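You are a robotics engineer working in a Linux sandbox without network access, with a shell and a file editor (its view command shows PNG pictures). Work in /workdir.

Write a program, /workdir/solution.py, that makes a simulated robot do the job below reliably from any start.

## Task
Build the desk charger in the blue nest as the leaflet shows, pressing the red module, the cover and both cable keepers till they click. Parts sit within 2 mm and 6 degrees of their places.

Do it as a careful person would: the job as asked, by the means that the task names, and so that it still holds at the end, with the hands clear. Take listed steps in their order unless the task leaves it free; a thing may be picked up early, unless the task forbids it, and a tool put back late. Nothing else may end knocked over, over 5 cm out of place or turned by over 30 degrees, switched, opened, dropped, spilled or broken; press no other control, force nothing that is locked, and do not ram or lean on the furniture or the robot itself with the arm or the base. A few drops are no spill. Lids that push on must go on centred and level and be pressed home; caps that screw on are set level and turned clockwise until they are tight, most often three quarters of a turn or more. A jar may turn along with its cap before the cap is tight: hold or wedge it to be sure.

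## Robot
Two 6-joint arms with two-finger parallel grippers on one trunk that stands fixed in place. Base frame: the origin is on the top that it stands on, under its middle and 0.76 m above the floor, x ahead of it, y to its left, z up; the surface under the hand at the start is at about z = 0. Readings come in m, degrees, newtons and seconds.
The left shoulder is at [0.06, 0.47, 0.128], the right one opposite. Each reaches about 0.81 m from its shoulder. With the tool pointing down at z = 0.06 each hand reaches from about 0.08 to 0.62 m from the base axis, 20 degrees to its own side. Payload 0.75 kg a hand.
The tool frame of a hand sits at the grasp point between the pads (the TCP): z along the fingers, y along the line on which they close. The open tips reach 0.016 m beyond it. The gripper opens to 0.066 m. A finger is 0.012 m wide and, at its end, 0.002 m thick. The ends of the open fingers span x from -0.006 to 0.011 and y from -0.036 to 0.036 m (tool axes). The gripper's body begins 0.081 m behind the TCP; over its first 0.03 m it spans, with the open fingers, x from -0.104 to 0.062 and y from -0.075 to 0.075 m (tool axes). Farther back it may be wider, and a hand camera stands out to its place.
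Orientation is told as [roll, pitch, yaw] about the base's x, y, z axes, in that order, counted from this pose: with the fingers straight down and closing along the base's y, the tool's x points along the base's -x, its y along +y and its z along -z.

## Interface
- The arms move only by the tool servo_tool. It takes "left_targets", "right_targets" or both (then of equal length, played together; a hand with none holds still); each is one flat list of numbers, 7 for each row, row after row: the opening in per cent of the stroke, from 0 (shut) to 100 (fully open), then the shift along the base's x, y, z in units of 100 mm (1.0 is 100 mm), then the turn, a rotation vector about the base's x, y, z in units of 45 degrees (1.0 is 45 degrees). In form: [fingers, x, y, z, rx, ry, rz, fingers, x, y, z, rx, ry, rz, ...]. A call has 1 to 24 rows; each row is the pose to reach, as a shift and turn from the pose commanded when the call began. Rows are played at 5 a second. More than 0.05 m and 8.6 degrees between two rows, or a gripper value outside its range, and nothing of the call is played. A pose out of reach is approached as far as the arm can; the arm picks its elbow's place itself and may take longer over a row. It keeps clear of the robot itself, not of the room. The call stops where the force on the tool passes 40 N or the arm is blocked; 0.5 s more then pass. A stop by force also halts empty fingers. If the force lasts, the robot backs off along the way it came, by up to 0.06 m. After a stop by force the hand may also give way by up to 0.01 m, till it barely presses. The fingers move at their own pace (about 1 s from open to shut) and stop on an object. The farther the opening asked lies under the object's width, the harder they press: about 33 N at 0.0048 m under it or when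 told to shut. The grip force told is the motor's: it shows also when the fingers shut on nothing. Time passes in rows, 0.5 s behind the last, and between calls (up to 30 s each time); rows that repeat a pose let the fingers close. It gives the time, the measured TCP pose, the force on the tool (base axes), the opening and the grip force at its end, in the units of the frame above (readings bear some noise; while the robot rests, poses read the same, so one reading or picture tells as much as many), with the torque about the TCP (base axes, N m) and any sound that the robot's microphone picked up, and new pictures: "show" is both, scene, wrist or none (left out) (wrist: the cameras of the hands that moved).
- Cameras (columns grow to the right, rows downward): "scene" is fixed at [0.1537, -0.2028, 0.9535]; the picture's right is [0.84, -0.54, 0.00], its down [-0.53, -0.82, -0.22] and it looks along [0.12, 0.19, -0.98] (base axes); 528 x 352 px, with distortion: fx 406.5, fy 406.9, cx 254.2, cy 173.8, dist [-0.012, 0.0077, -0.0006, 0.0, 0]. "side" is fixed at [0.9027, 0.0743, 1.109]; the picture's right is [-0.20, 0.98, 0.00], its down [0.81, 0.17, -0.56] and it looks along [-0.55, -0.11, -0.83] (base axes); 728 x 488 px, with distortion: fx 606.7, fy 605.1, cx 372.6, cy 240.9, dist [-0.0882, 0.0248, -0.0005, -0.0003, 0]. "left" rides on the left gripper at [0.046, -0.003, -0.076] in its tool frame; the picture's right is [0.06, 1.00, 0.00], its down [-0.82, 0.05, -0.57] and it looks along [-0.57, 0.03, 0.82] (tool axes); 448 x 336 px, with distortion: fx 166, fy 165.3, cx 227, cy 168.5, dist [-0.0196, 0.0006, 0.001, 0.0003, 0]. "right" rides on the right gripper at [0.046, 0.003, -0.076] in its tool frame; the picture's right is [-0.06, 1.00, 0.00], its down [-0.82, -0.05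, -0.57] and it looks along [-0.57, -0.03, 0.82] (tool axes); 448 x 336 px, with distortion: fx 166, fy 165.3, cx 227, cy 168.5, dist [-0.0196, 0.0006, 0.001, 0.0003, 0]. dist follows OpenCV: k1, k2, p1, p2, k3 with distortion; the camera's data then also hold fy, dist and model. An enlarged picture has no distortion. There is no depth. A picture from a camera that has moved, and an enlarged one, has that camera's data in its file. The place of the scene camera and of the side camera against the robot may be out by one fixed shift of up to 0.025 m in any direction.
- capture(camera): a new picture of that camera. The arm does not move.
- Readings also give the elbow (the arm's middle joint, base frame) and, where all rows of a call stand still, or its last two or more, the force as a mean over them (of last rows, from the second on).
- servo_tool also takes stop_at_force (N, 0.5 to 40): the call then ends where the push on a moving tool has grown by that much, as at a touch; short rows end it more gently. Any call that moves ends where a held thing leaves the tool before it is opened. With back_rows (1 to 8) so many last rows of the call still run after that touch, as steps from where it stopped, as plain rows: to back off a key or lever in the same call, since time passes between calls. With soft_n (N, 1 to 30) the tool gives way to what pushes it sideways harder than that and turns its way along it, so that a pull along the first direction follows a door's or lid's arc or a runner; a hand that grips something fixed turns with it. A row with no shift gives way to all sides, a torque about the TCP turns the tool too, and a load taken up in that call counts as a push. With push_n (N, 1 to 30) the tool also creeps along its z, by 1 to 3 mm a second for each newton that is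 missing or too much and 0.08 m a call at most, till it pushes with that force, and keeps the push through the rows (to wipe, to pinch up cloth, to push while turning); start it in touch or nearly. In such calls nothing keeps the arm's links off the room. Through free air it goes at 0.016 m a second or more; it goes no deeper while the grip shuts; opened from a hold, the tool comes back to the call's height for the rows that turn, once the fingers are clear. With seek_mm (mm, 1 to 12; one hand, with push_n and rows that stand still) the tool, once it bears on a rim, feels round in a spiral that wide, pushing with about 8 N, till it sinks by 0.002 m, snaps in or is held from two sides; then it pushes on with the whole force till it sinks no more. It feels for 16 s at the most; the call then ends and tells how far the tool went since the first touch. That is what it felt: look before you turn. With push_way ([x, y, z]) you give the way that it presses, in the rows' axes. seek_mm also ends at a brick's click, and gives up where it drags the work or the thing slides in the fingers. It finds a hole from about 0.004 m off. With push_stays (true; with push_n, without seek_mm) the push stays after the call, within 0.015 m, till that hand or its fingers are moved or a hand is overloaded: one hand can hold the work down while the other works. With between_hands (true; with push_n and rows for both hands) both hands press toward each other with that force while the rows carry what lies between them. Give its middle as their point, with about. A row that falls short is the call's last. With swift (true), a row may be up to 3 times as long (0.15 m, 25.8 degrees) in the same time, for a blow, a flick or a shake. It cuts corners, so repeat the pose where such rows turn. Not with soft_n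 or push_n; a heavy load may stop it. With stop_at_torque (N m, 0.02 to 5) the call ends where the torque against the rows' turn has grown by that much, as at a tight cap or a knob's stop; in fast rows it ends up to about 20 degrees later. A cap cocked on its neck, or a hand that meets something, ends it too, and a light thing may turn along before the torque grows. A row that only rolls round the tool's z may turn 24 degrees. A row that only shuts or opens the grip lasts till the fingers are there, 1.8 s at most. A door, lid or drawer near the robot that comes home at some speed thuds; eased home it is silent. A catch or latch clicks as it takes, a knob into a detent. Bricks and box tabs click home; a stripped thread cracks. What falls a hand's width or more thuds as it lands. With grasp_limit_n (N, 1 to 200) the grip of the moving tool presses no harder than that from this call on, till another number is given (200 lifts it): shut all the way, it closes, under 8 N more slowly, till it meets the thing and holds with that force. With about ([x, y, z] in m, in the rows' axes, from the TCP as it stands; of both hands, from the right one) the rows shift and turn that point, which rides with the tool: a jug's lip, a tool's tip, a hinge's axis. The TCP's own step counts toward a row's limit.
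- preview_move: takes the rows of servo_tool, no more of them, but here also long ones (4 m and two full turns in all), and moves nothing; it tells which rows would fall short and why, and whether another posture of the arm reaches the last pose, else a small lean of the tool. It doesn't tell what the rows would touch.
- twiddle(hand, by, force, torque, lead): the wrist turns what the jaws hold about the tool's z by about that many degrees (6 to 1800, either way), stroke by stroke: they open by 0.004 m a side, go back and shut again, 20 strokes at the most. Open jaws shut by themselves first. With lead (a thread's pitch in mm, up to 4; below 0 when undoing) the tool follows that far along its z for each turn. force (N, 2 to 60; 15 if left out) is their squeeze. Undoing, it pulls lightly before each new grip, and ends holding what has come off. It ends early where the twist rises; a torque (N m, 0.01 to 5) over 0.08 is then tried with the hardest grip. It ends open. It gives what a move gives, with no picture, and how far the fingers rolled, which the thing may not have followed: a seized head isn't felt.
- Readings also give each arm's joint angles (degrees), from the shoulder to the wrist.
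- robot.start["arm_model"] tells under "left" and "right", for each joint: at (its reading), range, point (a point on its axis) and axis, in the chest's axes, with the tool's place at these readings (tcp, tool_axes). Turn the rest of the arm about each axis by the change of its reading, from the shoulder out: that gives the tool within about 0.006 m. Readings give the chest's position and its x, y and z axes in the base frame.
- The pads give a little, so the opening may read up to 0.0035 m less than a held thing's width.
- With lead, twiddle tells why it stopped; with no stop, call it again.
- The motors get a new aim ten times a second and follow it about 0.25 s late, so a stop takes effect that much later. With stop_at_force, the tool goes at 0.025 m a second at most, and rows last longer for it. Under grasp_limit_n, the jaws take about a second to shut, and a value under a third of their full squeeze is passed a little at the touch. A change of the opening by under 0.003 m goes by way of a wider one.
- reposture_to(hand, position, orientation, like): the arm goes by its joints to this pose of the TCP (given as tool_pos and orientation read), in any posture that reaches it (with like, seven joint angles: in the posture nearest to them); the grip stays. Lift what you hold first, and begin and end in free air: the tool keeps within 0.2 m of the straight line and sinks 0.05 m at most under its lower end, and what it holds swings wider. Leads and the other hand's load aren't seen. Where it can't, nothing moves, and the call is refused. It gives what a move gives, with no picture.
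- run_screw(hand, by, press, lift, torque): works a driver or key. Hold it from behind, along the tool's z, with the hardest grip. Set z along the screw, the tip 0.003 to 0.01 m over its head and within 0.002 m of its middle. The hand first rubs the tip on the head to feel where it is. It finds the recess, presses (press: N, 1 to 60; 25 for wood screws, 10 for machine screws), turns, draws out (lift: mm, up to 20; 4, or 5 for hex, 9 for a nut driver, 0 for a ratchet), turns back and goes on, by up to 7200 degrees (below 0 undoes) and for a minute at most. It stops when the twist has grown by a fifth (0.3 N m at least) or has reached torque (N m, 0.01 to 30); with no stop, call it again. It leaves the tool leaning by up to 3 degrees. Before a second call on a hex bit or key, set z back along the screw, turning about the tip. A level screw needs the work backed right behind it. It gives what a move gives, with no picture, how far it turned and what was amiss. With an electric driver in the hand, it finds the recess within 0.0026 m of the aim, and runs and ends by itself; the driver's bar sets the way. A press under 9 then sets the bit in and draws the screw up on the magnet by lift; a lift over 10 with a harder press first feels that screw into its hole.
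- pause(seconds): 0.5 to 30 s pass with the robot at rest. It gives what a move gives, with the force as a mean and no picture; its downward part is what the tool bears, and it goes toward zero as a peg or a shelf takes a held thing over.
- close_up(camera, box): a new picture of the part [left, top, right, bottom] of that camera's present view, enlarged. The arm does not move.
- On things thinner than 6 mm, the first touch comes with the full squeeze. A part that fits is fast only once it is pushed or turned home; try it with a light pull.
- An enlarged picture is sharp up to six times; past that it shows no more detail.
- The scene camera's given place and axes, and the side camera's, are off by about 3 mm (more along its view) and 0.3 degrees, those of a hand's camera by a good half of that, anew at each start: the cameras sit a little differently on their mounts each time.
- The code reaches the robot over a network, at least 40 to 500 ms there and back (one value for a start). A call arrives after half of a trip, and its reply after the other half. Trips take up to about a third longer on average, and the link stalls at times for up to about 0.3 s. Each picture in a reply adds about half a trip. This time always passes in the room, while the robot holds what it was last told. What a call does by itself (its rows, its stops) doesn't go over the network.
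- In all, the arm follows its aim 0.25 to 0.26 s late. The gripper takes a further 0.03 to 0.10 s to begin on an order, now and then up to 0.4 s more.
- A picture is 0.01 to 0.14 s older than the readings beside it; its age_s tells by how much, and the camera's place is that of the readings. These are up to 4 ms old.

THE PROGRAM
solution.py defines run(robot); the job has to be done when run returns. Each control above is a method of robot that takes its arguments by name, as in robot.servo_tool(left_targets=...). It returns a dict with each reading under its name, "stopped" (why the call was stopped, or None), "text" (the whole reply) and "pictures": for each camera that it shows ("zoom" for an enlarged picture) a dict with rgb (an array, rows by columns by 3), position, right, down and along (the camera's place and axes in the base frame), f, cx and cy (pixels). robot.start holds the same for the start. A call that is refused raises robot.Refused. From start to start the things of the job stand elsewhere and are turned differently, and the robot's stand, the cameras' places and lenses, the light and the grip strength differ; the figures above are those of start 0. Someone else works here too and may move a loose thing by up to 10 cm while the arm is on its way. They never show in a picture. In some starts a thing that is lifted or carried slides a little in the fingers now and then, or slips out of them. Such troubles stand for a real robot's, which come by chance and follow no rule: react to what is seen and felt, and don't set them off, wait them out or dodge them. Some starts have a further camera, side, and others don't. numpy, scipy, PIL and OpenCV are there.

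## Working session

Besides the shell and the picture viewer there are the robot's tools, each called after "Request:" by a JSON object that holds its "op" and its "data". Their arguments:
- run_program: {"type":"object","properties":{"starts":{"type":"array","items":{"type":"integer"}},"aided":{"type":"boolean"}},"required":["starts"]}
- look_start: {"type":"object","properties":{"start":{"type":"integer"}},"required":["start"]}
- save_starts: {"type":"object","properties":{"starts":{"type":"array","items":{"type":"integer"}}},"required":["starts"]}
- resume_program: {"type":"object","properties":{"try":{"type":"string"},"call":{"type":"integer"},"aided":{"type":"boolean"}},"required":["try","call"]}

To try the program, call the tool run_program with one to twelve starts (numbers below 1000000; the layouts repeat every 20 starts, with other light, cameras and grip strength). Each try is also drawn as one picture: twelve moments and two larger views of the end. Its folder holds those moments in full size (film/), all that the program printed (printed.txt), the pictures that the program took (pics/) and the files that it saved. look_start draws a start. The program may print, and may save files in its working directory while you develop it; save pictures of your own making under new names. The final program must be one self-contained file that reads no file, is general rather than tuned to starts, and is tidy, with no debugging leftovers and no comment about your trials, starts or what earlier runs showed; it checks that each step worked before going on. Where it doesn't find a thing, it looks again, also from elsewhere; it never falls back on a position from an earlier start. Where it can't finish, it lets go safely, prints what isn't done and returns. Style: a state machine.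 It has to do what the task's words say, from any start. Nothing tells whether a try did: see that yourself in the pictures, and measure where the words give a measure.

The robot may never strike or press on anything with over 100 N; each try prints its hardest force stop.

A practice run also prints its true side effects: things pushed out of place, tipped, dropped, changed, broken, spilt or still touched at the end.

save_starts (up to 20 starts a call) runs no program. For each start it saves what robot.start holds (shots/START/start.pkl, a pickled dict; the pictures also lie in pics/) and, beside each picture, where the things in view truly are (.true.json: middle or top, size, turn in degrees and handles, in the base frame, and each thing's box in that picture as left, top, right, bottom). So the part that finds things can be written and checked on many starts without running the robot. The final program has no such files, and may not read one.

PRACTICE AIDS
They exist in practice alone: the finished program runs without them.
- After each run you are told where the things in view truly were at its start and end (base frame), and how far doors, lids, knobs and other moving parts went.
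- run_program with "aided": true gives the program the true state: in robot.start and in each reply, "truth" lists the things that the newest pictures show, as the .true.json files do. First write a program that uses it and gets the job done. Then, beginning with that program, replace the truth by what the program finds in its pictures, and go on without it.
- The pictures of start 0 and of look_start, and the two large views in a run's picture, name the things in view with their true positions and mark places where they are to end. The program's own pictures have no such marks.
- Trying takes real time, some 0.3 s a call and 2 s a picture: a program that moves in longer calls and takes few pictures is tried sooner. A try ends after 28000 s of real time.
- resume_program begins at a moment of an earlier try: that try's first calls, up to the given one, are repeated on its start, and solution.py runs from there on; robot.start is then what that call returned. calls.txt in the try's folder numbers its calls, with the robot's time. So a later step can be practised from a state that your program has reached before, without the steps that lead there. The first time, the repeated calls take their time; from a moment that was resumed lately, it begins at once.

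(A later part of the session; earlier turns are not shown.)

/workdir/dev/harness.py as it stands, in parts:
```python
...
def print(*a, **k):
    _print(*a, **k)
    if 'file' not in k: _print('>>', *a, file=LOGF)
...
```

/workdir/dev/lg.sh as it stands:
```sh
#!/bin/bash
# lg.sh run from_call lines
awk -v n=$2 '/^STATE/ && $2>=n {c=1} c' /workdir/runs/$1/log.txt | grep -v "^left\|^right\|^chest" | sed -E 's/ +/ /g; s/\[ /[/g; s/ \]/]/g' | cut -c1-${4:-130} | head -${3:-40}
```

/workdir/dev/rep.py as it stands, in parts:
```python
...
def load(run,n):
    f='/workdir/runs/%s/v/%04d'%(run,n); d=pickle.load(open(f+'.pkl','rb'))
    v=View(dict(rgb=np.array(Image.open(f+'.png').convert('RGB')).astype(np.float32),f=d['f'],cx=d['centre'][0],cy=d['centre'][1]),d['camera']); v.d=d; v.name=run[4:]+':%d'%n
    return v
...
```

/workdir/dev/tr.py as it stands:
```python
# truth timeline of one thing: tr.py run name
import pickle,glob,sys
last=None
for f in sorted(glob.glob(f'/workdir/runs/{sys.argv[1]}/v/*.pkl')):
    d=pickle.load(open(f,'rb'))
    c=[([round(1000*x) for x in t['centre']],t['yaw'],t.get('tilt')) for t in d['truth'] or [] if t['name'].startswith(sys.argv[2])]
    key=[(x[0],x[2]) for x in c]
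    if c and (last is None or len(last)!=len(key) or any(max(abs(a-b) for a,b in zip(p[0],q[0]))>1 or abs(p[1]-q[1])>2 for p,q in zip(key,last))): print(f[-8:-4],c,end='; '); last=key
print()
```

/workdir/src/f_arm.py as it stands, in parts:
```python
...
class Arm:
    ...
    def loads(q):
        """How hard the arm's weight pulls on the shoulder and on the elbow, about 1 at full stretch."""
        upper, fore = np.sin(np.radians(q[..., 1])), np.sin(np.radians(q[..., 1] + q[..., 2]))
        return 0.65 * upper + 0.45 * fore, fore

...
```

```bash
cd /workdir; wc -l runs/027_start211/log.txt; grep -n -i 'state\|trouble' runs/027_start211/log.txt | cut -c1-140 | head -120
```

```text
1442 runs/027_start211/log.txt
5:STATE 6 lower housing survey t=13 real=13
31:STATE 31 lower housing find t=44 real=151
36:STATE 35 lower housing choose t=80 real=192
38:STATE 35 lower housing pick t=80 real=205
48:STATE 45 lower housing carry t=98 real=225
50:STATE 47 lower housing align t=106 real=234
63:STATE 55 lower housing insert t=116 real=256
75:STATE 64 lower housing check t=131 real=273
83:STATE 68 lower housing accept t=138 real=282
84:STATE 68 main board find t=138 real=282
102:STATE 87 main board choose t=175 real=329
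104:STATE 87 main board pick t=175 real=329
115:STATE 98 main board carry t=193 real=353
117:STATE 99 main board align t=198 real=361
125:STATE 102 main board insert t=200 real=369
138:STATE 111 main board check t=216 real=396
148:STATE 115 main board accept t=223 real=407
149:STATE 115 light guide find t=223 real=407
154:STATE 119 light guide choose t=229 real=416
157:STATE 121 light guide pick t=239 real=431
165:STATE 130 light guide carry t=254 real=451
167:STATE 132 light guide align t=262 real=462
177:STATE 135 light guide insert t=264 real=469
190:STATE 143 light guide check t=278 real=488
202:STATE 147 light guide accept t=283 real=496
203:STATE 147 cooling block find t=283 real=496
209:STATE 153 cooling block choose t=300 real=518
211:STATE 153 cooling block pick t=300 real=523
222:STATE 164 cooling block carry t=322 real=543
224:STATE 166 cooling block align t=330 real=553
235:STATE 170 cooling block insert t=333 real=560
240:STATE 176 cooling block insert t=354 real=584
245:STATE 182 cooling block insert t=375 real=612
255:STATE 189 cooling block insert t=394 real=639
260:STATE 195 cooling block insert t=415 real=665
265:STATE 201 cooling block insert t=435 real=693
276:STATE 209 cooling block align t=458 real=724
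287:STATE 213 cooling block insert t=465 real=735
292:STATE 219 cooling block insert t=484 real=758
297:STATE 225 cooling block insert t=503 real=781
307:STATE 232 cooling block insert t=522 real=803
312:STATE 239 cooling block insert t=546 real=832
317:STATE 245 cooling block insert t=569 real=865
328:STATE 254 cooling block align t=596 real=902
339:STATE 258 cooling block insert t=604 real=914
344:STATE 265 cooling block insert t=630 real=945
349:STATE 272 cooling block insert t=655 real=974
359:STATE 280 cooling block insert t=680 real=1003
364:STATE 287 cooling block insert t=706 real=1032
369:STATE 294 cooling block insert t=734 real=1066
380:STATE 304 cooling block align t=767 real=1107
387:STATE 306 cooling block recover t=768 real=1111
388:STATE 306 cooling block carry t=768 real=1111
391:STATE 309 cooling block put_down t=776 real=1122
397:STATE 315 cooling block review t=785 real=1134
403:STATE 330 cooling block inspect t=800 real=1156
414:STATE 332 cooling block find t=803 real=1161
420:STATE 337 cooling block choose t=818 real=1178
422:STATE 337 cooling block pick t=818 real=1181
431:STATE 347 cooling block carry t=841 real=1208
433:STATE 349 cooling block align t=850 real=1222
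444:STATE 353 cooling block insert t=854 real=1229
449:STATE 360 cooling block insert t=877 real=1256
454:STATE 367 cooling block insert t=904 real=1286
464:STATE 375 cooling block insert t=931 real=1316
469:STATE 382 cooling block insert t=957 real=1343
474:STATE 389 cooling block insert t=983 real=1373
485:STATE 398 cooling block align t=1012 real=1404
496:STATE 402 cooling block insert t=1020 real=1415
501:STATE 409 cooling block insert t=1047 real=1440
506:STATE 416 cooling block insert t=1073 real=1467
516:STATE 424 cooling block insert t=1100 real=1498
521:STATE 431 cooling block insert t=1127 real=1531
526:STATE 438 cooling block insert t=1153 real=1557
537:STATE 447 cooling block align t=1182 real=1587
548:STATE 451 cooling block insert t=1190 real=1597
553:STATE 458 cooling block insert t=1218 real=1621
558:STATE 465 cooling block insert t=1244 real=1647
568:STATE 473 cooling block insert t=1271 real=1673
573:STATE 480 cooling block insert t=1298 real=1702
578:STATE 487 cooling block insert t=1324 real=1726
589:STATE 496 cooling block align t=1353 real=1755
600:STATE 500 cooling block insert t=1361 real=1765
605:STATE 507 cooling block insert t=1390 real=1791
610:STATE 514 cooling block insert t=1416 real=1815
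620:STATE 522 cooling block insert t=1443 real=1840
625:STATE 529 cooling block insert t=1470 real=1865
630:STATE 536 cooling block insert t=1496 real=1890
641:STATE 544 cooling block recover t=1522 real=1915
643:STATE 545 cooling block carry t=1526 real=1918
646:STATE 548 cooling block put_down t=1534 real=1925
652:STATE 554 cooling block review t=1543 real=1933
658:STATE 569 cooling block inspect t=1557 real=1949
669:STATE 571 cooling block find t=1560 real=1952
675:STATE 576 cooling block choose t=1575 real=1964
677:STATE 576 cooling block pick t=1575 real=1968
685:STATE 585 cooling block carry t=1598 real=1984
687:STATE 587 cooling block put_down t=1604 real=1991
693:STATE 593 cooling block find t=1613 real=1998
698:STATE 598 cooling block choose t=1622 real=2008
700:STATE 598 cooling block pick t=1622 real=2010
712:STATE 610 cooling block carry t=1642 real=2027
714:STATE 612 cooling block align t=1648 real=2032
725:STATE 616 cooling block insert t=1653 real=2040
730:STATE 622 cooling block insert t=1672 real=2059
735:STATE 628 cooling block insert t=1693 real=2078
745:STATE 635 cooling block insert t=1714 real=2097
750:STATE 641 cooling block insert t=1737 real=2116
755:STATE 647 cooling block insert t=1757 real=2133
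766:STATE 655 cooling block align t=1780 real=2155
777:STATE 659 cooling block insert t=1786 real=2164
782:STATE 665 cooling block insert t=1805 real=2181
787:STATE 671 cooling block insert t=1823 real=2196
797:STATE 678 cooling block insert t=1842 real=2215
802:STATE 684 cooling block insert t=1862 real=2234
807:STATE 690 cooling block insert t=1880 real=2249
818:STATE 698 cooling block align t=1902 real=2268
829:STATE 702 cooling block insert t=1909 real=2276
834:STATE 708 cooling block insert t=1929 real=2292
839:STATE 714 cooling block insert t=1948 real=2307
```

```bash
cd /workdir; sed -n 1,102p runs/027_start211/log.txt | grep -v ' mv ' | sed -E 's/ +/ /g; s/\[ /[/g; s/ \]/]/g' | cut -c1-130
```

```text
 anchor 1 left [0. 0.1 0. 0. 0. 0.]
 anchor 4 right [-0.6 -0.6 0.4 -0.1 0.2 0.]
STATE 6 lower housing survey t=13 real=13
 nest [200.53 71.03 10.5] moved [-0.7 -7.07 0. 0. 0. -0.04]
 track 0020 FM OK sup [0.68] inn [-1.34 1.81 -0.86 0.04 0.09 0.06] z 1.5
 track 0020 FP OK sup [0.82] inn [-0.16 -0.62 -0.82 0.05 -0.01 0.33] z 2.1
 track 0022 NEST OK sup [0.71] inn [-0.58 -0.32 0.8 -0.09 -0.54 -0.14] z 1.0
 track 0024 NEST OK sup [0.76] inn [0.64 1.32 0.19 0.12 0.3 0.1] z 2.2
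 track 0027 NEST NO sup [0.06] inn [3. 0.03 2.58 -0.71 -0.58 -0.21] z -1.0
 nest [162.32 82.91 10.48] moved [-33.87 13.35 -0.02 -0. 0. -0.38]
 track 0031 TRAY OK sup [0.88] inn [-0.06 1.74 1.86 -0.09 -1.18 0.06] z 3.7
 enter HOUSING [433. 222. 23.] yaw 178 tilt 0
 enter BOARD [452. -48. 24.] yaw -91 tilt 1
 enter COVER [456. 64. 19.] yaw -91 tilt 2
 enter MODULE [211. 253. 2.] yaw -77 tilt 92
 enter COOLER [267. -97. 5.] yaw 139 tilt 91
 enter KEEPER [215. -92. 8.] yaw -6 tilt 1
 enter ORANGE_PORT [516. -56. 11.] yaw 21 tilt 179
 enter GUIDE [268. -33. 4.] yaw -176 tilt 94
 enter INLET [225. 201. 10.] yaw 72 tilt 2
 enter BLUE_PORT [364. 4. 22.] yaw -27 tilt 178
 enter KEEPER [397. 116. 20.] yaw 168 tilt 2
STATE 31 lower housing find t=44 real=151
 adopt 0035 HOUSING [432.98 218.73 21.51] yaw 178.4 tilt 0.1 sup [0.71 0.73] z [21.6 21.53]
 misfit [-260.29 -163.71 -4.42 -0.09 -0.07 4.29]
STATE 35 lower housing choose t=80 real=192
 plan 0.43 left w 58 final lean 0/0 tip [-0. -0. 8.5] goal [157.2 82.71 15.95]
STATE 35 lower housing pick t=80 real=205
 track 0037 HOUSING OK sup [0.67 0.68] inn [0.78 -0.04 0.5 -0.08 0.43 -0.05] z 1.6
 track 0045 HOUSING OK sup [0.57 0.57] inn [-0.04 -0. -0.17 0.17 0.14 -0.1] z 0.4
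STATE 45 lower housing carry t=98 real=225
STATE 47 lower housing align t=106 real=234
 track 0048 HOUSING OK sup [0.63 0.62] inn [0.05 0.04 0.04 0.24 -0.14 0.02] z 0.6
 track 0048 NEST OK sup [0.76 0.76] inn [0.39 0.83 -0.15 0.23 0.03 0.12] z 1.1
 track 0050 HOUSING OK sup [0.63 0.63] inn [0.02 0.02 0.04 0.38 -0.08 0.06] z 0.6
 track 0050 NEST OK sup [0.78 0.78] inn [0.32 -0.41 0.17 -0.77 0.13 -0.07] z 1.5
 track 0052 HOUSING OK sup [0.62 0.62] inn [0.04 -0.02 0.04 0.22 -0.03 0.06] z 0.5
 track 0052 NEST OK sup [0.78 0.78] inn [-0.16 0.77 -0.32 0.05 0.2 0.04] z 1.4
 track 0055 HOUSING OK sup [0.64 0.64] inn [0.04 -0.03 0.04 -0.06 -0.03 0.02] z 0.3
 track 0055 NEST OK sup [0.72 0.71] inn [0.22 -0.52 -0.08 -0.31 -0.34 0.27] z 2.5
STATE 55 lower housing insert t=116 real=256
 misfit [-0.92 -0.8 0.69 -0.08 0.01 -0.03]
 bear 3 [154.71 82.69 40.82] F [2.6 -4.9 9.5]
 track 0061 HOUSING OK sup [0.63 0.63] inn [-0. -0.01 0.02 -0. 0.03 0.01] z 0.1
 track 0061 NEST OK sup [0.83 0.83] inn [-0.29 0.1 0.24 -0.02 0.23 -0.14] z 2.1
 misfit [-0.01 0.11 0.53 -0.22 -0.22 0.29]
STATE 64 lower housing check t=131 real=273
 track 0066 NEST OK sup [0.78 0.78] inn [-0.18 0.1 -0.15 0.42 -0.01 -0.07] z 1.4
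 track 0066 HOUSING OK sup [0.69 0.69] inn [0.55 0.28 0.41 0.9 -0.05 -0.07] z 1.0
 track 0068 NEST OK sup [0.66 0.66] inn [0.11 -1.04 0.56 -0.78 0.11 0.07] z 2.7
 track 0068 HOUSING OK sup [0.71 0.71] inn [-0.44 0.48 -0.31 0.18 0.29 -0.01] z 2.1
 misfit [0.12 0.42 0.34 0.69 0.05 0.23]
STATE 68 lower housing accept t=138 real=282
STATE 68 main board find t=138 real=282
 nest [156.64 70.34 10.5] moved [-2.16 -12.79 0.05 0.01 -0. -3.11]
 track 0073 FM OK sup [0.85] inn [-1.72 -0.94 0.05 -0.38 0.22 -0.61] z 1.8
 track 0073 FP OK sup [0.79] inn [-0.13 -0.12 -0.24 -0.08 -0.09 0.01] z 0.8
 track 0075 NEST OK sup [0.6] inn [-0.25 4.23 1.31 -0.29 0.37 -0.2] z 4.0
 track 0077 NEST OK sup [0.83] inn [-1.46 2.42 1.41 -0.25 0.74 0.12] z 3.1
 track 0080 NEST OK sup [0.85] inn [0.03 0.29 1.41 -0.23 0.03 -0.02] z 2.2
 track 0082 TRAY OK sup [0.99] inn [0.17 -6.67 -1.41 -0.32 -0.02 0.49] z 3.0
 adopt 0087 BOARD [451.36 -51.11 19.59] yaw -90.2 tilt 0.6 sup [0.62 0.67] z [21.13 19.31]
 misfit [307.23 -102.65 -12.74 -0.77 -0.99 -84.46]
STATE 87 main board choose t=175 real=329
```

```bash
cd /workdir; sed -n 203,287p runs/027_start211/log.txt | sed -E 's/ +/ /g; s/\[ /[/g; s/ \]/]/g' | cut -c1-130; for n in nest lower main light cool; do python dev/tr.py 027_start211 $n | cut -c1-600; done
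```

```text
STATE 147 cooling block find t=283 real=496
 mv 149 l free to [-111.87 368.13 198.98] miss [0.3 0.09 -0.69] F [2.4 1.1 -0.1] w 66.1
 mv 150 r free to [264.85 -113.88 65.79] miss [-0.96 -2.87 0.03] F [-1. -1.4 -0.8] w 66.0
 mv 152 r free to [263.57 -92.37 63.79] miss [1.58 -1.07 -1.94] F [1.9 2.1 -2.1] w 66.0
 adopt 0153 COOLER [266.43 -98.26 5.] yaw 52.7 tilt 89.8 sup [0.83 0.85] z [3.89 3.91]
 misfit [130.02 -167.15 -28.22 28.69 -86.84 28.68]
STATE 153 cooling block choose t=300 real=518
 plan 5.63 right w 30 final lean 45/45 tip [-1.06 -0. 18.18] goal [156.21 82.56 20.22]
STATE 153 cooling block pick t=300 real=523
 mv 154 r free to [252.95 -104.97 49.16] miss [-0.99 0.48 -0.19] F [-0.1 1.6 0.8] w 38.6
 track 0155 COOLER OK sup [0.83 0.83] inn [-0.87 1.43 -0.03 0.42 0.16 0.19] z 2.0
 mv 156 r free to [253.29 -106.13 31.88] miss [-0.34 -1.11 -1.49] F [0.7 -0.4 -3.1] w 38.6
 mv 157 r free to [253.29 -105.24 18.13] miss [-0.32 -0.25 0.76] F [0.5 -2.2 0.1] w 38.7
 mv 158 r free to [253.28 -104.86 18.12] miss [-0.32 0.13 0.76] F [-1.1 -2.2 -0.3] w 38.5
 mv 159 r free to [253.28 -103.8 18.45] miss [-0.32 1.19 1.09] F [-0.2 -1.8 0.8] w 38.7
 mv 160 r free to [253.29 -103.53 18.53] miss [-0.32 1.46 1.17] F [-1.1 -1.6 1.2] w 38.7
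 mv 162 r cont to [253.13 -105.3 26.94] miss [-0.3 -2.34 -3.56] F [-0.1 -2.7 0.2] w 29.2
 mv 163 r free to [253.39 -106.69 47.95] miss [0.26 -1.4 -1.] F [0.5 1.5 1.7] w 29.2
 track 0164 COOLER OK sup [0.72 0.72] inn [0.11 0.08 0.37 -0.16 -0.31 -0.46] z 0.7
STATE 164 cooling block carry t=322 real=543
 mv 166 r free to [141.71 85.21 104.04] miss [-1.69 0.85 27.07] F [1. -4.5 2.4] w 29.2
STATE 166 cooling block align t=330 real=553
 mv 167 r free to [142.5 84.48 97.3] miss [-1.06 0.03 20.32] F [1.3 -7.9 -0.2] w 29.2
 track 0168 COOLER OK sup [0.62 0.62] inn [0.26 0.14 0.37 0.24 -0.68 0.16] z 1.4
 track 0168 HOUSING OK sup [0.57 0.57] inn [-1.08 1.19 0.99 0.34 -0.28 -0.] z 3.0
 track 0168 NEST OK sup [0.89] inn [-0.06 0.27 0.47 0.2 0.22 0.15] z 1.6
 track 0168 BOARD OK sup [0.62] inn [-0.19 -0.13 0.42 0.02 -0.35 0.08] z 1.5
 mv 169 r free to [143.56 84.16 92.53] miss [-0.08 -0.12 37.59] F [-2.2 22.3 0.7] w 29.2
 track 0170 COOLER OK sup [0.71 0.71] inn [0.08 0.01 0.03 0.07 -0.2 -0.01] z 0.4
 track 0170 HOUSING OK sup [0.62 0.62] inn [-0.18 -0.04 -0.24 0.05 -0.26 -0.1] z 1.4
 track 0170 BOARD OK sup [0.67] inn [-0.18 -0. 0.13 0.21 -0.17 -0.03] z 1.2
 track 0170 NEST OK sup [0.89] inn [0.66 0.11 -0.92 0.3 0.24 0.01] z 4.2
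STATE 170 cooling block insert t=333 real=560
 mv 172 r cont to [143.66 84.85 103.24] miss [-0.1 0.71 49.81] F [1.7 -16.2 -2.8] w 29.2
 mv 173 r free to [143.78 83.35 101.89] miss [0.02 -0.78 48.46] F [1.7 -14.5 -2.5] w 29.2
 mv 176 r cont to [142.92 85.25 101.93] miss [-0.81 1.13 54.5] F [-0.3 -2.5 2.5] w 29.2
 misfit [1.4 -1.55 54.79 -3.69 -0.99 -0.84]
STATE 176 cooling block insert t=354 real=584
 mv 178 r cont to [143.69 81.66 101.43] miss [-0.68 -1.63 48.] F [2.1 -16.2 -2.6] w 29.2
 mv 179 r free to [143.29 83.45 100.39] miss [-1.08 0.16 46.96] F [1.9 -18. -1.2] w 29.2
 mv 182 r cont to [143.55 82.84 97.12] miss [-0.79 -0.43 49.69] F [-0.3 6.7 2.7] w 29.2
 misfit [0.45 0.83 50.01 -3.31 -0.81 -0.76]
STATE 182 cooling block insert t=375 real=612
 mv 184 r cont to [144.18 82.44 98.94] miss [-0.39 -1.25 45.51] F [-0.3 -5.6 -1.] w 29.2
 mv 185 r free to [144.07 81.74 99.15] miss [-0.5 -1.95 45.72] F [0. -3. -0.9] w 29.2
 mv 188 r cont to [143.61 81.55 98.14] miss [-0.92 -2.13 50.72] F [0.5 -8.3 2.5] w 29.2
 misfit [0.24 2.28 51.03 -3.32 -0.78 -1.46]
 track 0189 COOLER OK sup [0.69 0.7] inn [0.05 -0.01 0.09 0.05 -0.22 -0.14] z 0.3
 track 0189 HOUSING OK sup [0.61 0.61] inn [-0.25 0.07 0.06 0.17 -0.39 -0.07] z 1.5
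 track 0189 BOARD OK sup [0.63] inn [-0.13 -0.09 0.56 0.06 -0.06 0.01] z 1.1
 track 0189 NEST OK sup [0.83] inn [0.32 0.09 -0.7 0.3 0.38 0.06] z 3.1
 misfit [0.37 1.37 50.81 -3.19 -0.63 -1.59]
STATE 189 cooling block insert t=394 real=639
 mv 191 r cont to [144.03 80.02 97.47] miss [-0.48 -4.03 44.] F [-1.2 8.8 1.1] w 29.2
 mv 192 r free to [144.12 80.13 99.26] miss [-0.39 -3.92 45.79] F [0.6 -4.3 1.] w 29.2
 mv 195 r cont to [143.93 80.81 97.05] miss [-0.56 -3.22 49.58] F [0.7 -6.2 1.8] w 29.2
 misfit [-0.36 2.93 49.92 -3.34 -0.64 -2.01]
STATE 195 cooling block insert t=415 real=665
 mv 197 r cont to [144.4 81.42 98.84] miss [-0.08 -3.14 45.37] F [0.1 -4.2 0.] w 29.2
 mv 198 r free to [144.7 79.83 99.17] miss [0.22 -4.73 45.7] F [1.1 1. -0.6] w 29.2
 mv 201 r cont to [144.02 78.71 94.22] miss [-0.43 -5.83 46.75] F [1.6 -20. -1.6] w 29.2
 misfit [-0.72 5.17 47.12 -2.66 -0.5 -2.02]
STATE 201 cooling block insert t=435 real=693
 mv 203 r cont to [144.12 81.21 96.94] miss [-0.24 -3.86 43.48] F [-0.1 -2. 0.4] w 29.2
 mv 204 r free to [144.71 80.81 95.87] miss [0.35 -4.26 42.4] F [-0.2 0.8 -0.3] w 29.2
 mv 207 r cont to [144.62 80.49 92.78] miss [0.29 -4.56 45.31] F [0.7 -8.3 -0.1] w 29.2
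 misfit [-1.12 3.29 45.68 -2.58 -0.52 -1.79]
 track 0208 COOLER OK sup [0.71 0.71] inn [0.06 0.02 0.01 0.15 -0.13 -0.21] z 0.4
 track 0208 HOUSING OK sup [0.64 0.64] inn [0.01 -0.1 0.16 0.11 -0.32 -0.02] z 1.2
 track 0208 BOARD OK sup [0.63] inn [-0.04 -0.03 0.56 0.13 -0.13 -0.] z 1.2
 track 0208 NEST OK sup [0.83] inn [0.28 -0.11 -0.59 0.21 0.2 0.03] z 2.5
 misfit [-0.63 2.31 45.39 -2.45 -0.43 -1.96]
 mv 209 r cont to [144.49 78.03 145.43] miss [0.24 -3.45 40.9] F [-2.2 14.7 2.5] w 29.2
STATE 209 cooling block align t=458 real=724
 mv 210 r free to [145.06 77.45 122.02] miss [1.33 -6.5 44.99] F [2.2 -19.2 -3.] w 29.2
 track 0211 COOLER OK sup [0.64 0.65] inn [0.06 0.11 -0.18 0.19 0.03 0.19] z 0.5
 track 0211 HOUSING OK sup [0.63 0.62] inn [0.3 -0.51 0.58 -1.22 0.22 0.07] z 3.2
 track 0211 BOARD OK sup [0.61] inn [0.15 0.12 0.09 0.11 -0.08 0.04] z 0.8
 track 0211 NEST OK sup [0.82] inn [-0.44 0.01 0.21 0.04 0.33 0.07] z 2.1
 mv 212 r free to [144.84 79.53 100.76] miss [1.17 -4.34 45.7] F [0.2 2.5 4.2] w 29.2
 track 0213 COOLER OK sup [0.69 0.69] inn [-0.02 0.02 0.04 0.08 -0.04 -0.02] z 0.2
 track 0213 HOUSING OK sup [0.6 0.6] inn [-0.14 0.46 0.15 0.01 -0.19 -0.01] z 2.0
 track 0213 BOARD OK sup [0.64] inn [-0.13 0.13 0.37 0.09 -0.05 -0.04] z 1.1
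 track 0213 NEST OK sup [0.85] inn [0.21 0.04 -0.42 0.45 0.59 0.05] z 3.0
STATE 213 cooling block insert t=465 real=735

0019 [([435, 219, 22], 178.0, 0)]; 0045 [([434, 219, 54], 178.0, 0)]; 0048 [([160, 81, 72], -6.0, 0)]; 0050 [([166, 134, 75], -6.0, 0)]; 0052 [([155, 35, 74], -6.0, 0)]; 0055 [([159, 85, 32], -6.0, 1)]; 0061 [([159, 82, 26], -6.0, 0)]; 
0019 [([455, -50, 22], -90.0, 0), ([227, 198, 11], -109.0, 0)]; 0098 [([453, -52, 51], -90.0, 1), ([227, 198, 11], -109.0, 0)]; 0100 [([160, 81, 63], -5.0, 0), ([227, 198, 11], -109.0, 0)]; 0102 [([160, 82, 45], -6.0, 0), ([227, 198, 11], -109.0, 0)]; 0108 [([160, 82, 33], -6.0, 0), ([227, 198, 11], -109.0, 0)]; 
0019 [([269, -34, 6], 90.0, 90)]; 0130 [([269, -34, 35], 90.0, 89)]; 0133 [([186, 84, 62], 154.0, 1)]; 0135 [([188, 85, 41], 154.0, 1)]; 0140 [([188, 83, 36], 154.0, 0)]; 
0019 [([270, -98, 5], -150.0, 90)]; 0164 [([268, -100, 34], -97.0, 89)]; 0168 [([159, 84, 83], -6.0, 1)]; 0170 [([159, 84, 78], -6.0, 2)]; 0189 [([159, 81, 84], -8.0, 3)]; 0208 [([159, 80, 78], -8.0, 3)]; 0211 [([160, 77, 108], -8.0, 3)]; 0213 [([160, 79, 87], -8.0, 3)]; 0232 [([159, 77, 90], -9.0, 3)]; 0253 [([159, 70, 89], -10.0, 1)]; 0256 [([159, 64, 120], -10.0, 1)]; 0258 [([159, 66, 94], -10.0, 1)]; 0280 [([158, 59, 95], -12.0, 1)]; 0303 [([158, 31, 101], -17.0, 7)]; 0306 [([154, -33, 179], -28.0, 16)]; 0310 [([267, -97, 31], 58.0, 90)]; 0330 [([269, -98, 5], -150.0, 90)]; 0347 [([271, -9
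```

```bash
cd /workdir; ls runs/027_start211/pics | head -5; python - <<'E'
import pickle,numpy as np
np.set_printoptions(precision=1,suppress=True)
for n in (168,170,189):
    d=pickle.load(open(f'runs/027_start211/v/{n:04d}.pkl','rb'))
    print(n,d['q'],d['tool'][:3,3],d['tool'][:3,:3].round(2).tolist())
E
grep -n 'miss' runs/028_start231/log.txt | awk '{s=$0; sub(/.*miss \[/,"",s); sub(/\].*/,"",s); n=split(s,a," "); m=0; for(i=1;i<=n;i++){v=a[i]<0?-a[i]:a[i]; if(v>m)m=v}; if(m>9) print}' | sed -E 's/ +/ /g' | cut -c1-120 | head -20; grep -c . runs/028_start231/log.txt; grep 'STATE\|>>' runs/028_start231/log.txt | tail -75 | cut -c7-60 | paste - - - | cut -c1-170
```

```text
000_left.json
000_left.png
000_right.json
000_right.png
000_scene.json
168 [ 95.6  62.7  31.8 -42.7  92.8 -76.6] [142.1  85.9  97.5] [[0.71, -0.11, 0.69], [-0.1, -0.99, -0.06], [0.7, -0.02, -0.72]]
170 [ 95.5  62.7  32.5 -42.4  92.1 -75.4] [143.3  85.3  92.2] [[0.71, -0.12, 0.69], [-0.11, -0.99, -0.07], [0.69, -0.02, -0.72]]
189 [ 95.5  61.3  34.1 -42.2  91.8 -73.6] [143.3  82.4  97.9] [[0.71, -0.14, 0.69], [-0.13, -0.99, -0.06], [0.69, -0.05, -0.72]]
1240
304 mains inlet insert t=624 real=1206	308 mains inlet insert t=629 real=1220	317 mains inlet check t=647 real=1262
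321 mains inlet accept t=654 real=1276	321 orange port block find t=654 real=1276	327 orange port block choose t=672 real=1303
327 orange port block pick t=672 real=1303	335 orange port block carry t=688 real=1328	336 orange port block align t=692 real=1336
339 orange port block insert t=696 real=1345	342 orange port block insert t=702 real=1357	344 orange port block insert t=706 real=1363
353 orange port block check t=723 real=1403	357 orange port block accept t=730 real=1415	357 blue port block find t=730 real=1415
361 blue port block choose t=739 real=1431	363 blue port block pick t=747 real=1442	372 blue port block carry t=766 real=1472
373 blue port block align t=769 real=1478	376 blue port block insert t=772 real=1488	379 blue port block insert t=779 real=1502
388 blue port block check t=797 real=1549	392 blue port block accept t=806 real=1563	392 top cover inspect t=806 real=1563
394 top cover find t=810 real=1570	399 top cover choose t=822 real=1590	399 top cover pick t=822 real=1590
409 top cover carry t=839 real=1617	411 top cover align t=849 real=1637	419 top cover insert t=861 real=1670
426 top cover insert t=885 real=1771	434 top cover insert t=910 real=1879	442 top cover insert t=936 real=1987
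450 top cover insert t=961 real=2093	457 top cover insert t=986 real=2196	466 top cover align t=1014 real=2312
475 top cover insert t=1028 real=2347	483 top cover insert t=1053 real=2443	491 top cover insert t=1078 real=2540
499 top cover insert t=1104 real=2637	507 top cover insert t=1129 real=2728	515 top cover insert t=1155 real=2823
524 top cover align t=1183 real=2933	533 top cover insert t=1196 real=2966	541 top cover insert t=1221 real=3053
549 top cover insert t=1247 real=3143	557 top cover insert t=1272 real=3237	565 top cover insert t=1298 real=3332
572 top cover insert t=1323 real=3423	580 top cover align t=1350 real=3515	589 top cover insert t=1363 real=3546
597 top cover insert t=1388 real=3635	604 top cover insert t=1412 real=3714	614 top cover check t=1438 real=3799
618 top cover accept t=1444 real=3810	618 first cable keeper find t=1444 real=3810	624 first cable keeper choose t=1461 real=3835
624 first cable keeper pick t=1461 real=3835	632 first cable keeper carry t=1478 real=3859	633 first cable keeper align t=1481 real=3865
636 first cable keeper insert t=1484 real=3873	642 first cable keeper check t=1496 real=3893	646 first cable keeper accept t=1503 real=3906
646 second cable keeper find t=1503 real=3906	653 second cable keeper choose t=1521 real=3935	653 second cable keeper pick t=1521 real=3935
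665 second cable keeper carry t=1544 real=3966	667 second cable keeper align t=1551 real=3980	670 second cable keeper insert t=1554 real=3990
677 second cable keeper check t=1568 real=4022	681 second cable keeper accept t=1575 real=4036	681 second cable keeper inspect t=1575 real=4036
683 second cable keeper finish t=1578 real=4043	 charger is built.	 done 11 calls 685 t=1586 real=4051 cpu=156
```

```bash
cd /workdir; for r in runs/02[5678]_*; do n=$(grep ' mv .* free ' $r/log.txt | awk '{s=$0; sub(/.*miss \[/,"",s); sub(/\].*/,"",s); n=split(s,a," "); m=0; for(i=1;i<=n;i++){v=a[i]<0?-a[i]:a[i]; if(v>m)m=v}; if(m>10) print}' | wc -l); [ $n -gt 0 ] && echo -n "$(basename $r):$n "; done; echo; grep -rl preview dev bak 2>/dev/null | head
```

```text
025_start138:1 026_start140:4 026_start144:98 026_start153:5 027_start211:125 028_start224:3 
```

```bash
cd /workdir; cat > dev/pole.py <<'E'
import json,glob,numpy as np
np.set_printoptions(precision=1,suppress=True,linewidth=200)
def links(side,q):
    sh=np.array([60.,-470. if side=='right' else 470.,128.1]); q=np.radians(q)
    d=lambda a:np.array([np.cos(q[0])*np.sin(a),np.sin(q[0])*np.sin(a),np.cos(a)])
    el=sh+305.94*d(q[1]); wr=el+300*d(q[1]+q[2]); return sh,el,wr
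def dist(side,q):
    sh,el,wr=links(side,q); P=np.linspace(el,wr,60); r=np.hypot(P[:,0],P[:,1]); return r.min(),P[r.argmin()],r.argmin()
rows=[]
for f in sorted(glob.glob('/workdir/runs/02[3-9]_*/moves.txt')):
    for i,l in enumerate(open(f)):
        side,q0,qg,q,qc,fr,n,free,F,Tq=json.loads(l)
        if not free: continue
        qg,q=np.array(qg),np.array(q)
        rows.append((f.split('/')[-2],side,dist(side,qg),dist(side,q),np.abs(qg-q)[:3].max(),qg,q))
for lo in range(0,160,10):
    s=[r for r in rows if lo<=r[2][0]<lo+10]
    if s: print(lo,len(s),'bad',sum(r[4]>1.5 for r in s),sorted({r[0][4:] for r in s if r[4]>1.5}))
seen=set()
for r in rows:
    if r[4]>1.5 and (r[0],int(r[5][0]//3)) not in seen:
        seen.add((r[0],int(r[5][0]//3))); print(r[0],r[1],'goal d %.0f'%r[2][0],r[2][1],'got d %.0f'%r[3][0],r[5],r[6]-r[5])
E
python dev/pole.py | cut -c1-200 | head -50
```

```text
10 125 bad 125 ['start211']
30 5 bad 0 []
50 5 bad 0 []
60 5 bad 0 []
70 12 bad 0 []
80 6 bad 0 []
90 10 bad 0 []
100 80 bad 0 []
110 101 bad 1 ['start216']
120 116 bad 0 []
130 186 bad 2 ['start105', 'start144']
140 219 bad 0 []
150 207 bad 4 ['start105', 'start134', 'start153', 'start214']
023_start101 left goal d 200 [190.7  60.8 369.2] got d 199 [-72.3  41.1  46.3   2.3  92.2   1.6] [-0.2 -0.5  1.8 -0.1 -1.  -0.2]
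023_start105 right goal d 226 [ 156.4 -163.7  277.2] got d 233 [ 72.5  11.6 108.5  -4.4  39.6   8.9] [-0.  -1.9  2.7 -0.9 -5.2  0.7]
023_start105 right goal d 274 [ 196.3 -191.5  326.1] got d 271 [ 63.9   5.6 105.2  11.5  55.5  27.2] [ 1.6 -2.2  2.5 -2.5 -4.3  2.9]
023_start105 right goal d 153 [141.1 -58.7 332.4] got d 141 [ 78.8  24.8  79.4  -9.4  82.8 130.8] [ 1.4  1.8 -2.3 -3.   2.9  1.3]
023_start105 right goal d 217 [ 186.1 -110.7  286.2] got d 203 [70.7 20.9 94.2  0.1 64.3 94.5] [ 2.  -0.2 -0.3 -4.4  0.2  3.9]
023_start105 right goal d 254 [ 188.4 -170.8  332.9] got d 271 [ 66.8   7.9 101.2   5.7  59.5 -25.4] [-2.3 -2.1  3.   4.4 -4.3 -4.5]
023_start105 right goal d 171 [ 138.9 -100.3  290.9] got d 157 [ 77.9  20.1  94.4 -13.1  64.9  94. ] [ 2.2  0.9 -0.8 -4.4  1.6  3.8]
023_start105 left goal d 471 [106.1 459.2 411.6] got d 468 [-13.2   2.5 120.5   3.3  44.1 -35.6] [-2.7  0.2 -0.2 -1.  -0.1 -0.2]
023_start105 right goal d 460 [ 174.6 -425.1  408.2] got d 460 [21.4 23.7 71.1  0.1 84.7  1. ] [-0.  -1.1  1.9 -0.1 -2.9  0.1]
023_start105 right goal d 432 [ 229.1 -365.9  360.9] got d 433 [ 31.6  40.5  66.6   0.1  60.4 -18.8] [-0.2 -0.1  1.9  2.1 -3.1 -1.8]
023_start105 right goal d 456 [ 281.9 -358.7  306.9] got d 464 [  26.6   54.2   42.3   11.7   86.1 -104.7] [-1.3  3.5 -4.7  3.5  5.6 -0.9]
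023_start105 right goal d 373 [ 266.7 -261.   382.5] got d 377 [  45.3   28.7   66.6  -12.9   67.6 -108.8] [-0.7  3.4 -4.3  3.9  5.3 -2.7]
023_start105 right goal d 397 [ 255.8 -304.   350.4] got d 400 [  40.3   26.2   87.    12.4   61.9 -130.9] [-0.6  3.8 -4.1  2.3  5.9 -1.7]
023_start105 right goal d 355 [ 265.7 -235.1  318. ] got d 355 [ 48.8  22.   93.4  -5.8  51.7 -12. ] [-0.  -0.5  2.2  1.  -3.4 -1.4]
023_start105 right goal d 384 [ 264.2 -278.1  381.8] got d 370 [ 43.2  10.6  91.3  14.2  61.6 108.4] [ 2.7  2.2 -3.9 -5.8  4.4  4.9]
023_start105 right goal d 387 [-113.2 -370.   399.7] got d 388 [150.  -19.  112.4   0.   86.6   0. ] [-0.3 -1.6 -0.1 -0.1 -0.7 -0.3]
023_start105 right goal d 281 [ 245.4 -136.6  384.4] got d 293 [  60.9   17.8   79.1    0.1   82.6 -103.1] [-1.9  2.3 -2.8  3.6  4.3 -1.7]
023_start105 right goal d 312 [ 259.7 -173.7  296.7] got d 321 [  56.    55.    38.5   11.7   89.  -104.1] [-1.4  1.6 -2.4  3.4  4.7 -0.9]
023_start105 right goal d 292 [ 244.9 -158.4  327.2] got d 301 [  59.3   14.8   94.    11.9   74.7 -109.7] [-1.4  2.6 -2.8  2.6  4.6 -1.9]
023_start105 right goal d 405 [ 233.7 -330.5  365.2] got d 409 [  38.8  -13.4  115.1  -12.5   58.6 -124.5] [-1.2  3.4 -4.2  3.6  5.7 -3.1]
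023_start105 right goal d 470 [ 117.7 -455.3  410.9] got d 471 [  14.3    4.8  118.1    7.3   66.7 -148.2] [-0.7  3.8 -3.3  0.5  6.2 -0.8]
023_start105 right goal d 472 [  14.2 -471.5  380.6] got d 468 [   1.8  -19.3  142.6   27.2   42.4 -137.7] [-3.2  3.6 -2.7  3.   6.8 -6.1]
023_start105 right goal d 464 [ 151.1 -438.5  411.7] got d 465 [  19.1   14.1  106.9   10.5   66.1 -130.6] [-0.5  3.1 -3.7  1.1  5.7 -1. ]
023_start105 right goal d 205 [  89.  -184.5  268.8] got d 185 [ 84.2   6.6 116.3 -12.7  61.2 117.6] [ 4.2  2.  -2.1 -5.7  4.2  6. ]
023_start105 right goal d 215 [ 101.1 -189.6  267.2] got d 195 [ 81.7   6.2 117.2 -13.9  52.6 139.3] [ 3.8  2.2 -2.  -5.   5.4  5.6]
023_start105 right goal d 441 [ 211.3 -387.1  375.7] got d 437 [ 28.7  15.6 101.9   0.3  49.9  20.5] [ 1.3 -1.1  2.1 -3.1 -3.5  2.7]
023_start105 right goal d 327 [ 264.  -192.7  316. ] got d 320 [53.7 45.9 55.5  5.2 65.6 16.3] [ 1.1 -2.4  5.1 -2.1 -5.1  1.9]
023_start105 right goal d 469 [ 178.  -433.4  408. ] got d 471 [  17.2   23.8   93.1   10.4   70.  -128.8] [-0.8  2.2 -3.3  1.9  5.  -1.5]
025_start134 left goal d 377 [264.6 267.9 283.6] got d 375 [-44.6  59.   35.7 -14.9  73.1  46.6] [-0.2  0.4 -1.6  0.1  1.2  0.1]
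025_start134 left goal d 151 [147.6  31.3 277.4] got d 151 [ -78.7   64.1   20.8    1.8  107.7 -152.3] [-0.  -0.7  1.6 -0.1 -1.3  0.2]
025_start138 left goal d 341 [226.1 255.7 235.5] got d 341 [-52.2   8.2 122.5   4.   49.4  10.5] [-0.2 -1.8 -0.7 -0.1  0.8  0. ]
026_start140 left goal d 440 [232.9 373.1 361.2] got d 433 [-29.3  40.4  78.  -26.3  52.3 -17.3] [-2.  -1.3 -0.4 -1.1 -0.   0.3]
026_start144 right goal d 387 [-113.2 -370.   399.7] got d 378 [150.  -19.  112.4   0.   86.6   0. ] [-2.7 -0.3 -2.3  1.8  2.8 -2.2]
026_start144 right goal d 217 [205.  -72.7 368.9] got d 231 [ 70.   40.7  47.1   8.2 104.1  12.9] [-1.9  1.8 -4.7  1.8  3.3  0.2]
026_start144 right goal d 171 [155.2 -71.2 293.1] got d 181 [76.6 25.4 86.3 -5.3 60.5 43.4] [-1.5 -0.3 -1.6  2.4  0.9 -2.4]
026_start144 right goal d 370 [ 264.1 -259.6  335.2] got d 377 [45.9 45.3 50.9  4.3 72.3 34.9] [-1.2  0.6 -3.2  1.9  2.3 -0.7]
026_start144 right goal d 404 [ 254.4 -313.6  312.1] got d 401 [  38.8   53.    37.5   17.5   81.9 -114.6] [ 0.7  3.9 -9.6 -2.1  6.3  3.2]
```

View /workdir/start0/pics/000_side.png

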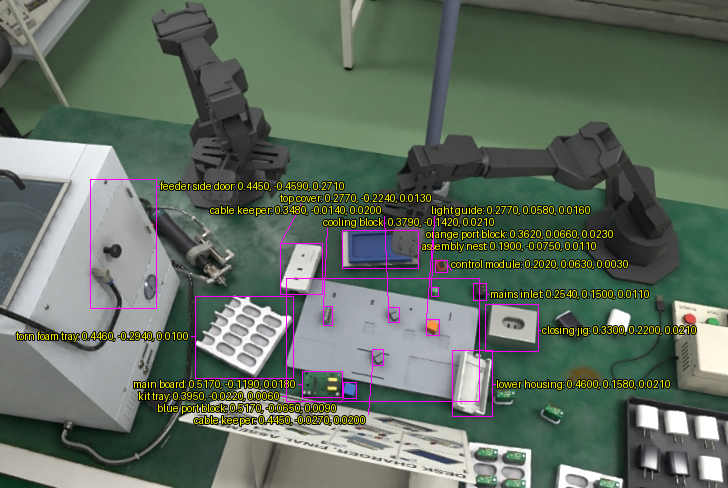

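```bash
cd /workdir; dev/lg.sh 028_start231 409 64 150; python dev/tr.py 028_start231 top | cut -c1-1500; python dev/tr.py 028_start231 lower | cut -c1-600
```

```text
STATE 409 top cover carry t=839 real=1617
 mv 411 l free to [191.68 63.92 90.08] miss [1.04 -1.87 0.47] F [2.1 -6.9 1.4] w 57.7
STATE 411 top cover align t=849 real=1637
 track 0412 COVER OK sup [0.82 0.82] inn [-0.01 -0.23 0.04 -0.64 0.1 0.05] z 1.2
 mv 413 l free to [197.38 113.18 89.76] miss [1.58 -2.39 0.26] F [3. -5.3 -0.3] w 57.7
 track 0414 COVER OK sup [0.83 0.83] inn [0.03 -0.12 0.08 -0.39 0.06 0.06] z 0.9
 track 0414 NEST OK sup [0.67 0.68] inn [0.72 -0.12 -2.01 -0.24 -0.95 -0.08] z 3.5
 track 0414 HOUSING OK sup [0.53] inn [-0.05 -0.72 0.56 -0.07 0.05 -0.03] z 3.8
 track 0414 BOARD NO sup [0.27] inn [0.06 -0.34 -0.26 -0.24 0.11 -0.46] z -1.0
 mv 415 l free to [184.85 16.14 87.62] miss [-0.77 0.22 -2.05] F [0.3 0.5 -0.9] w 57.7
 track 0416 COVER OK sup [0.83 0.83] inn [-0.01 -0.15 0.07 -0.42 0.04 0.08] z 0.9
 track 0416 NEST OK sup [0.61 0.61] inn [0.24 0.82 -1.86 0.37 -0.26 0.64] z 4.5
 track 0416 HOUSING OK sup [0.58] inn [-0.1 0.49 0.2 0.07 -0.05 -0.09] z 2.3
 track 0416 BOARD NO sup [0.38] inn [0.09 0.13 -0.28 -0.19 -0.37 0.14] z -1.0
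 mv 417 l free to [189.52 65.68 83.46] miss [-1.07 -0.09 -0.08] F [-0.3 1.7 -2.5] w 57.7
 mv 418 l free to [189.92 65.26 66.42] miss [-0.67 -0.52 -1.12] F [1.3 -5.5 -0.8] w 57.7
 track 0419 COVER OK sup [0.8 0.81] inn [-0.02 -0.14 -0.02 -0.36 0.07 0.04] z 0.9
STATE 419 top cover insert t=861 real=1670
 mv 420 l cont to [190.71 65.66 65.22] miss [0.1 -0.13 -0.83] F [0.9 -2.3 -0.6] w 57.7
 mv 421 l cont to [190.48 65.37 63.5] miss [-0.11 -0.41 3.45] F [2.5 -7.4 6.5] w 57.7
 misfit [-0.06 -0.48 6.55 -0.2 -0.06 -0.12]
 mv 422 l cont to [191. 65.26 63.51] miss [0.39 -0.52 0.01] F [1.4 -2.4 5.2] w 57.7
 misfit [0.46 -0.46 6.57 0.1 -0.07 -0.21]
 misfit [0.46 -0.46 6.57 0.1 -0.07 -0.21]
 mv 423 l cont to [191.08 64.76 63.6] miss [0.73 -1.33 0.09] F [1.3 -5.7 2.4] w 57.7
 misfit [0.6 -1. 6.66 -0.09 -0.06 -0.21]
 misfit [0.6 -1. 6.66 -0.09 -0.06 -0.21]
 mv 424 l cont to [190.37 64.86 63.19] miss [0.3 -1.86 -0.41] F [2.2 -6.3 5.5] w 57.7
 misfit [-0.1 -1.05 6.25 -0.4 -0.14 -0.22]
 misfit [-0.1 -1.05 6.25 -0.4 -0.14 -0.22]
 mv 425 l cont to [189.59 65.48 63.49] miss [-0.6 -1.86 0.29] F [-1. 1.8 1.8] w 57.7
 misfit [-0.99 -0.46 6.54 -0.19 0.04 -0.22]
 misfit [-0.99 -0.46 6.54 -0.19 0.04 -0.22]
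 track 0426 COVER OK sup [0.8 0.8] inn [-0.21 -0.14 0.7 0.23 -0.48 0.31] z 2.4
 track 0426 NEST OK sup [0.92 0.94] inn [1.54 -0.38 -0.16 0.31 -0.01 -0.05] z 1.0
 misfit [-0.04 -0.18 6.85 -0.28 -0.5 0.1]
STATE 426 top cover insert t=885 real=1771
 mv 427 l cont to [189.12 65.92 64.08] miss [-2.33 -0.19 -1.38] F [-1.8 1.3 -2.] w 57.7
 mv 428 l free to [189.93 65.7 64.7] miss [-1.53 -0.41 -0.76] F [-1. 1.9 -2.9] w 57.7
 mv 429 l cont to [190.61 65.6 63.2] miss [-0.83 -0.5 3.73] F [0. -0.6 4.8] w 57.7
 misfit [-0.26 -0.41 6.84 -0.18 -0.13 -0.11]
 mv 430 l cont to [190.61 65.21 63.19] miss [-0.32 -0.72 -0.01] F [0.4 -1.4 3.2] w 57.7
 misfit [-0.26 -0.76 6.82 -0.07 0.06 0.09]
 misfit [-0.26 -0.76 6.82 -0.07 0.06 0.09]
 mv 431 l cont to [191.19 64.8 63.09] miss [0.06 -1.56 -0.09] F [3.2 -9. 6.3] w 57.7
 misfit [0.38 -1.16 6.72 -0.27 -0.03 -0.11]
 misfit [0.38 -1.16 6.72 -0.27 -0.03 -0.11]
 mv 432 l cont to [190.6 65.7 62.89] miss [-0.38 -1.38 -0.19] F [2.8 -10.3 5.4] w 57.7
 misfit [-0.28 -0.33 6.53 -0.28 -0.13 -0.02]
 misfit [-0.28 -0.33 6.53 -0.28 -0.13 -0.02]
 mv 433 l cont to [190.4 65.72 62.88] miss [-0.77 -1.54 -0.02] F [0.8 -3.5 2.8] w 57.7
 misfit [-0.53 -0.36 6.5 -0.36 0.08 -0.31]
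 misfit [-0.53 -0.36 6.5 -0.36 0.08 -0.31]
 track 0434 COVER OK sup [0.78 0.78] inn [-0.1 0.17 -0.03 0.56 -0.09 0.39] z 1.2
 track 0434 NEST OK sup [0.93 0.9] inn [0.62 -0.05 -0.26 0.4 -0.04 -0.11] z 1.3
 misfit [0.67 -0.53 6.68 -0.22 -0.13 0.06]
STATE 434 top cover insert t=910 real=1879
 mv 435 l cont to [191.49 66.52 67.89] miss [-0.42 0.11 2.42] F [-1.7 2.6 -0.8] w 57.7
 mv 436 l free to [192.1 66.92 65.79] miss [0.18 0.51 0.32] F [-0.5 2.5 -1.4] w 57.7
 mv 437 l cont to [192.64 65.6 63.08] miss [0.74 -0.8 3.61] F [1.8 -6.3 6.5] w 57.7
 misfit [1.68 -0.32 6.72 -0.42 -0.21 -0.02]
 mv 438 l cont to [191.95 65.2 63.18] miss [0.75 -0.92 0.09] F [3.4 -9.9 5.3] w 57.7
 misfit [1.01 -0.73 6.81 -0.22 -0.13 0.29]
 misfit [1.01 -0.73 6.81 -0.22 -0.13 0.29]
0019 [([457, 62, 18], -90.0, 0)]; 0409 [([460, 59, 47], -90.0, 0)]; 0412 [([197, 64, 75], -5.0, 1)]; 0414 [([202, 114, 75], -6.0, 1)]; 0416 [([191, 16, 73], -6.0, 0)]; 0419 [([195, 66, 52], -6.0, 0)]; 0426 [([195, 66, 49], -5.0, 0)]; 0450 [([197, 67, 49], -6.0, 0)]; 0468 [([196, 67, 74], -6.0, 0)]; 0470 [([202, 116, 75], -6.0, 0)]; 0472 [([191, 16, 75], -6.0, 0)]; 0475 [([196, 66, 51], -6.0, 0)]; 0483 [([197, 66, 49], -5.0, 1)]; 0499 [([199, 67, 49], -6.0, 0)]; 0515 [([196, 66, 49], -5.0, 0)]; 0523 [([198, 67, 49], -6.0, 0)]; 0526 [([198, 67, 76], -6.0, 0)]; 0528 [([201, 115, 76], -6.0, 0)]; 0530 [([191, 17, 75], -6.0, 0)]; 0533 [([197, 67, 53], -6.0, 0)]; 0541 [([196, 67, 49], -7.0, 0)]; 0557 [([197, 64, 49], -6.0, 0)]; 0572 [([197, 67, 49], -7.0, 1)]; 0579 [([197, 64, 49], -6.0, 0)]; 0582 [([196, 67, 75], -6.0, 0)]; 0584 [([203, 114, 74], -6.0, 1)]; 0586 [([191, 18, 76], -6.0, 1)]; 0589 [([198, 67, 53], -7.0, 0)]; 0597 [([198, 66, 49], -5.0, 0)]; 0616 [([195, 67, 42], -6.0, 0)]; 
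0019 [([435, 219, 22], 178.0, 0)]; 0041 [([434, 222, 51], 178.0, 0)]; 0044 [([196, 66, 74], -6.0, 0)]; 0046 [([201, 115, 73], -6.0, 1)]; 0048 [([190, 16, 74], -6.0, 1)]; 0051 [([196, 70, 32], -6.0, 0)]; 0063 [([195, 66, 26], -6.0, 0)]; 
```

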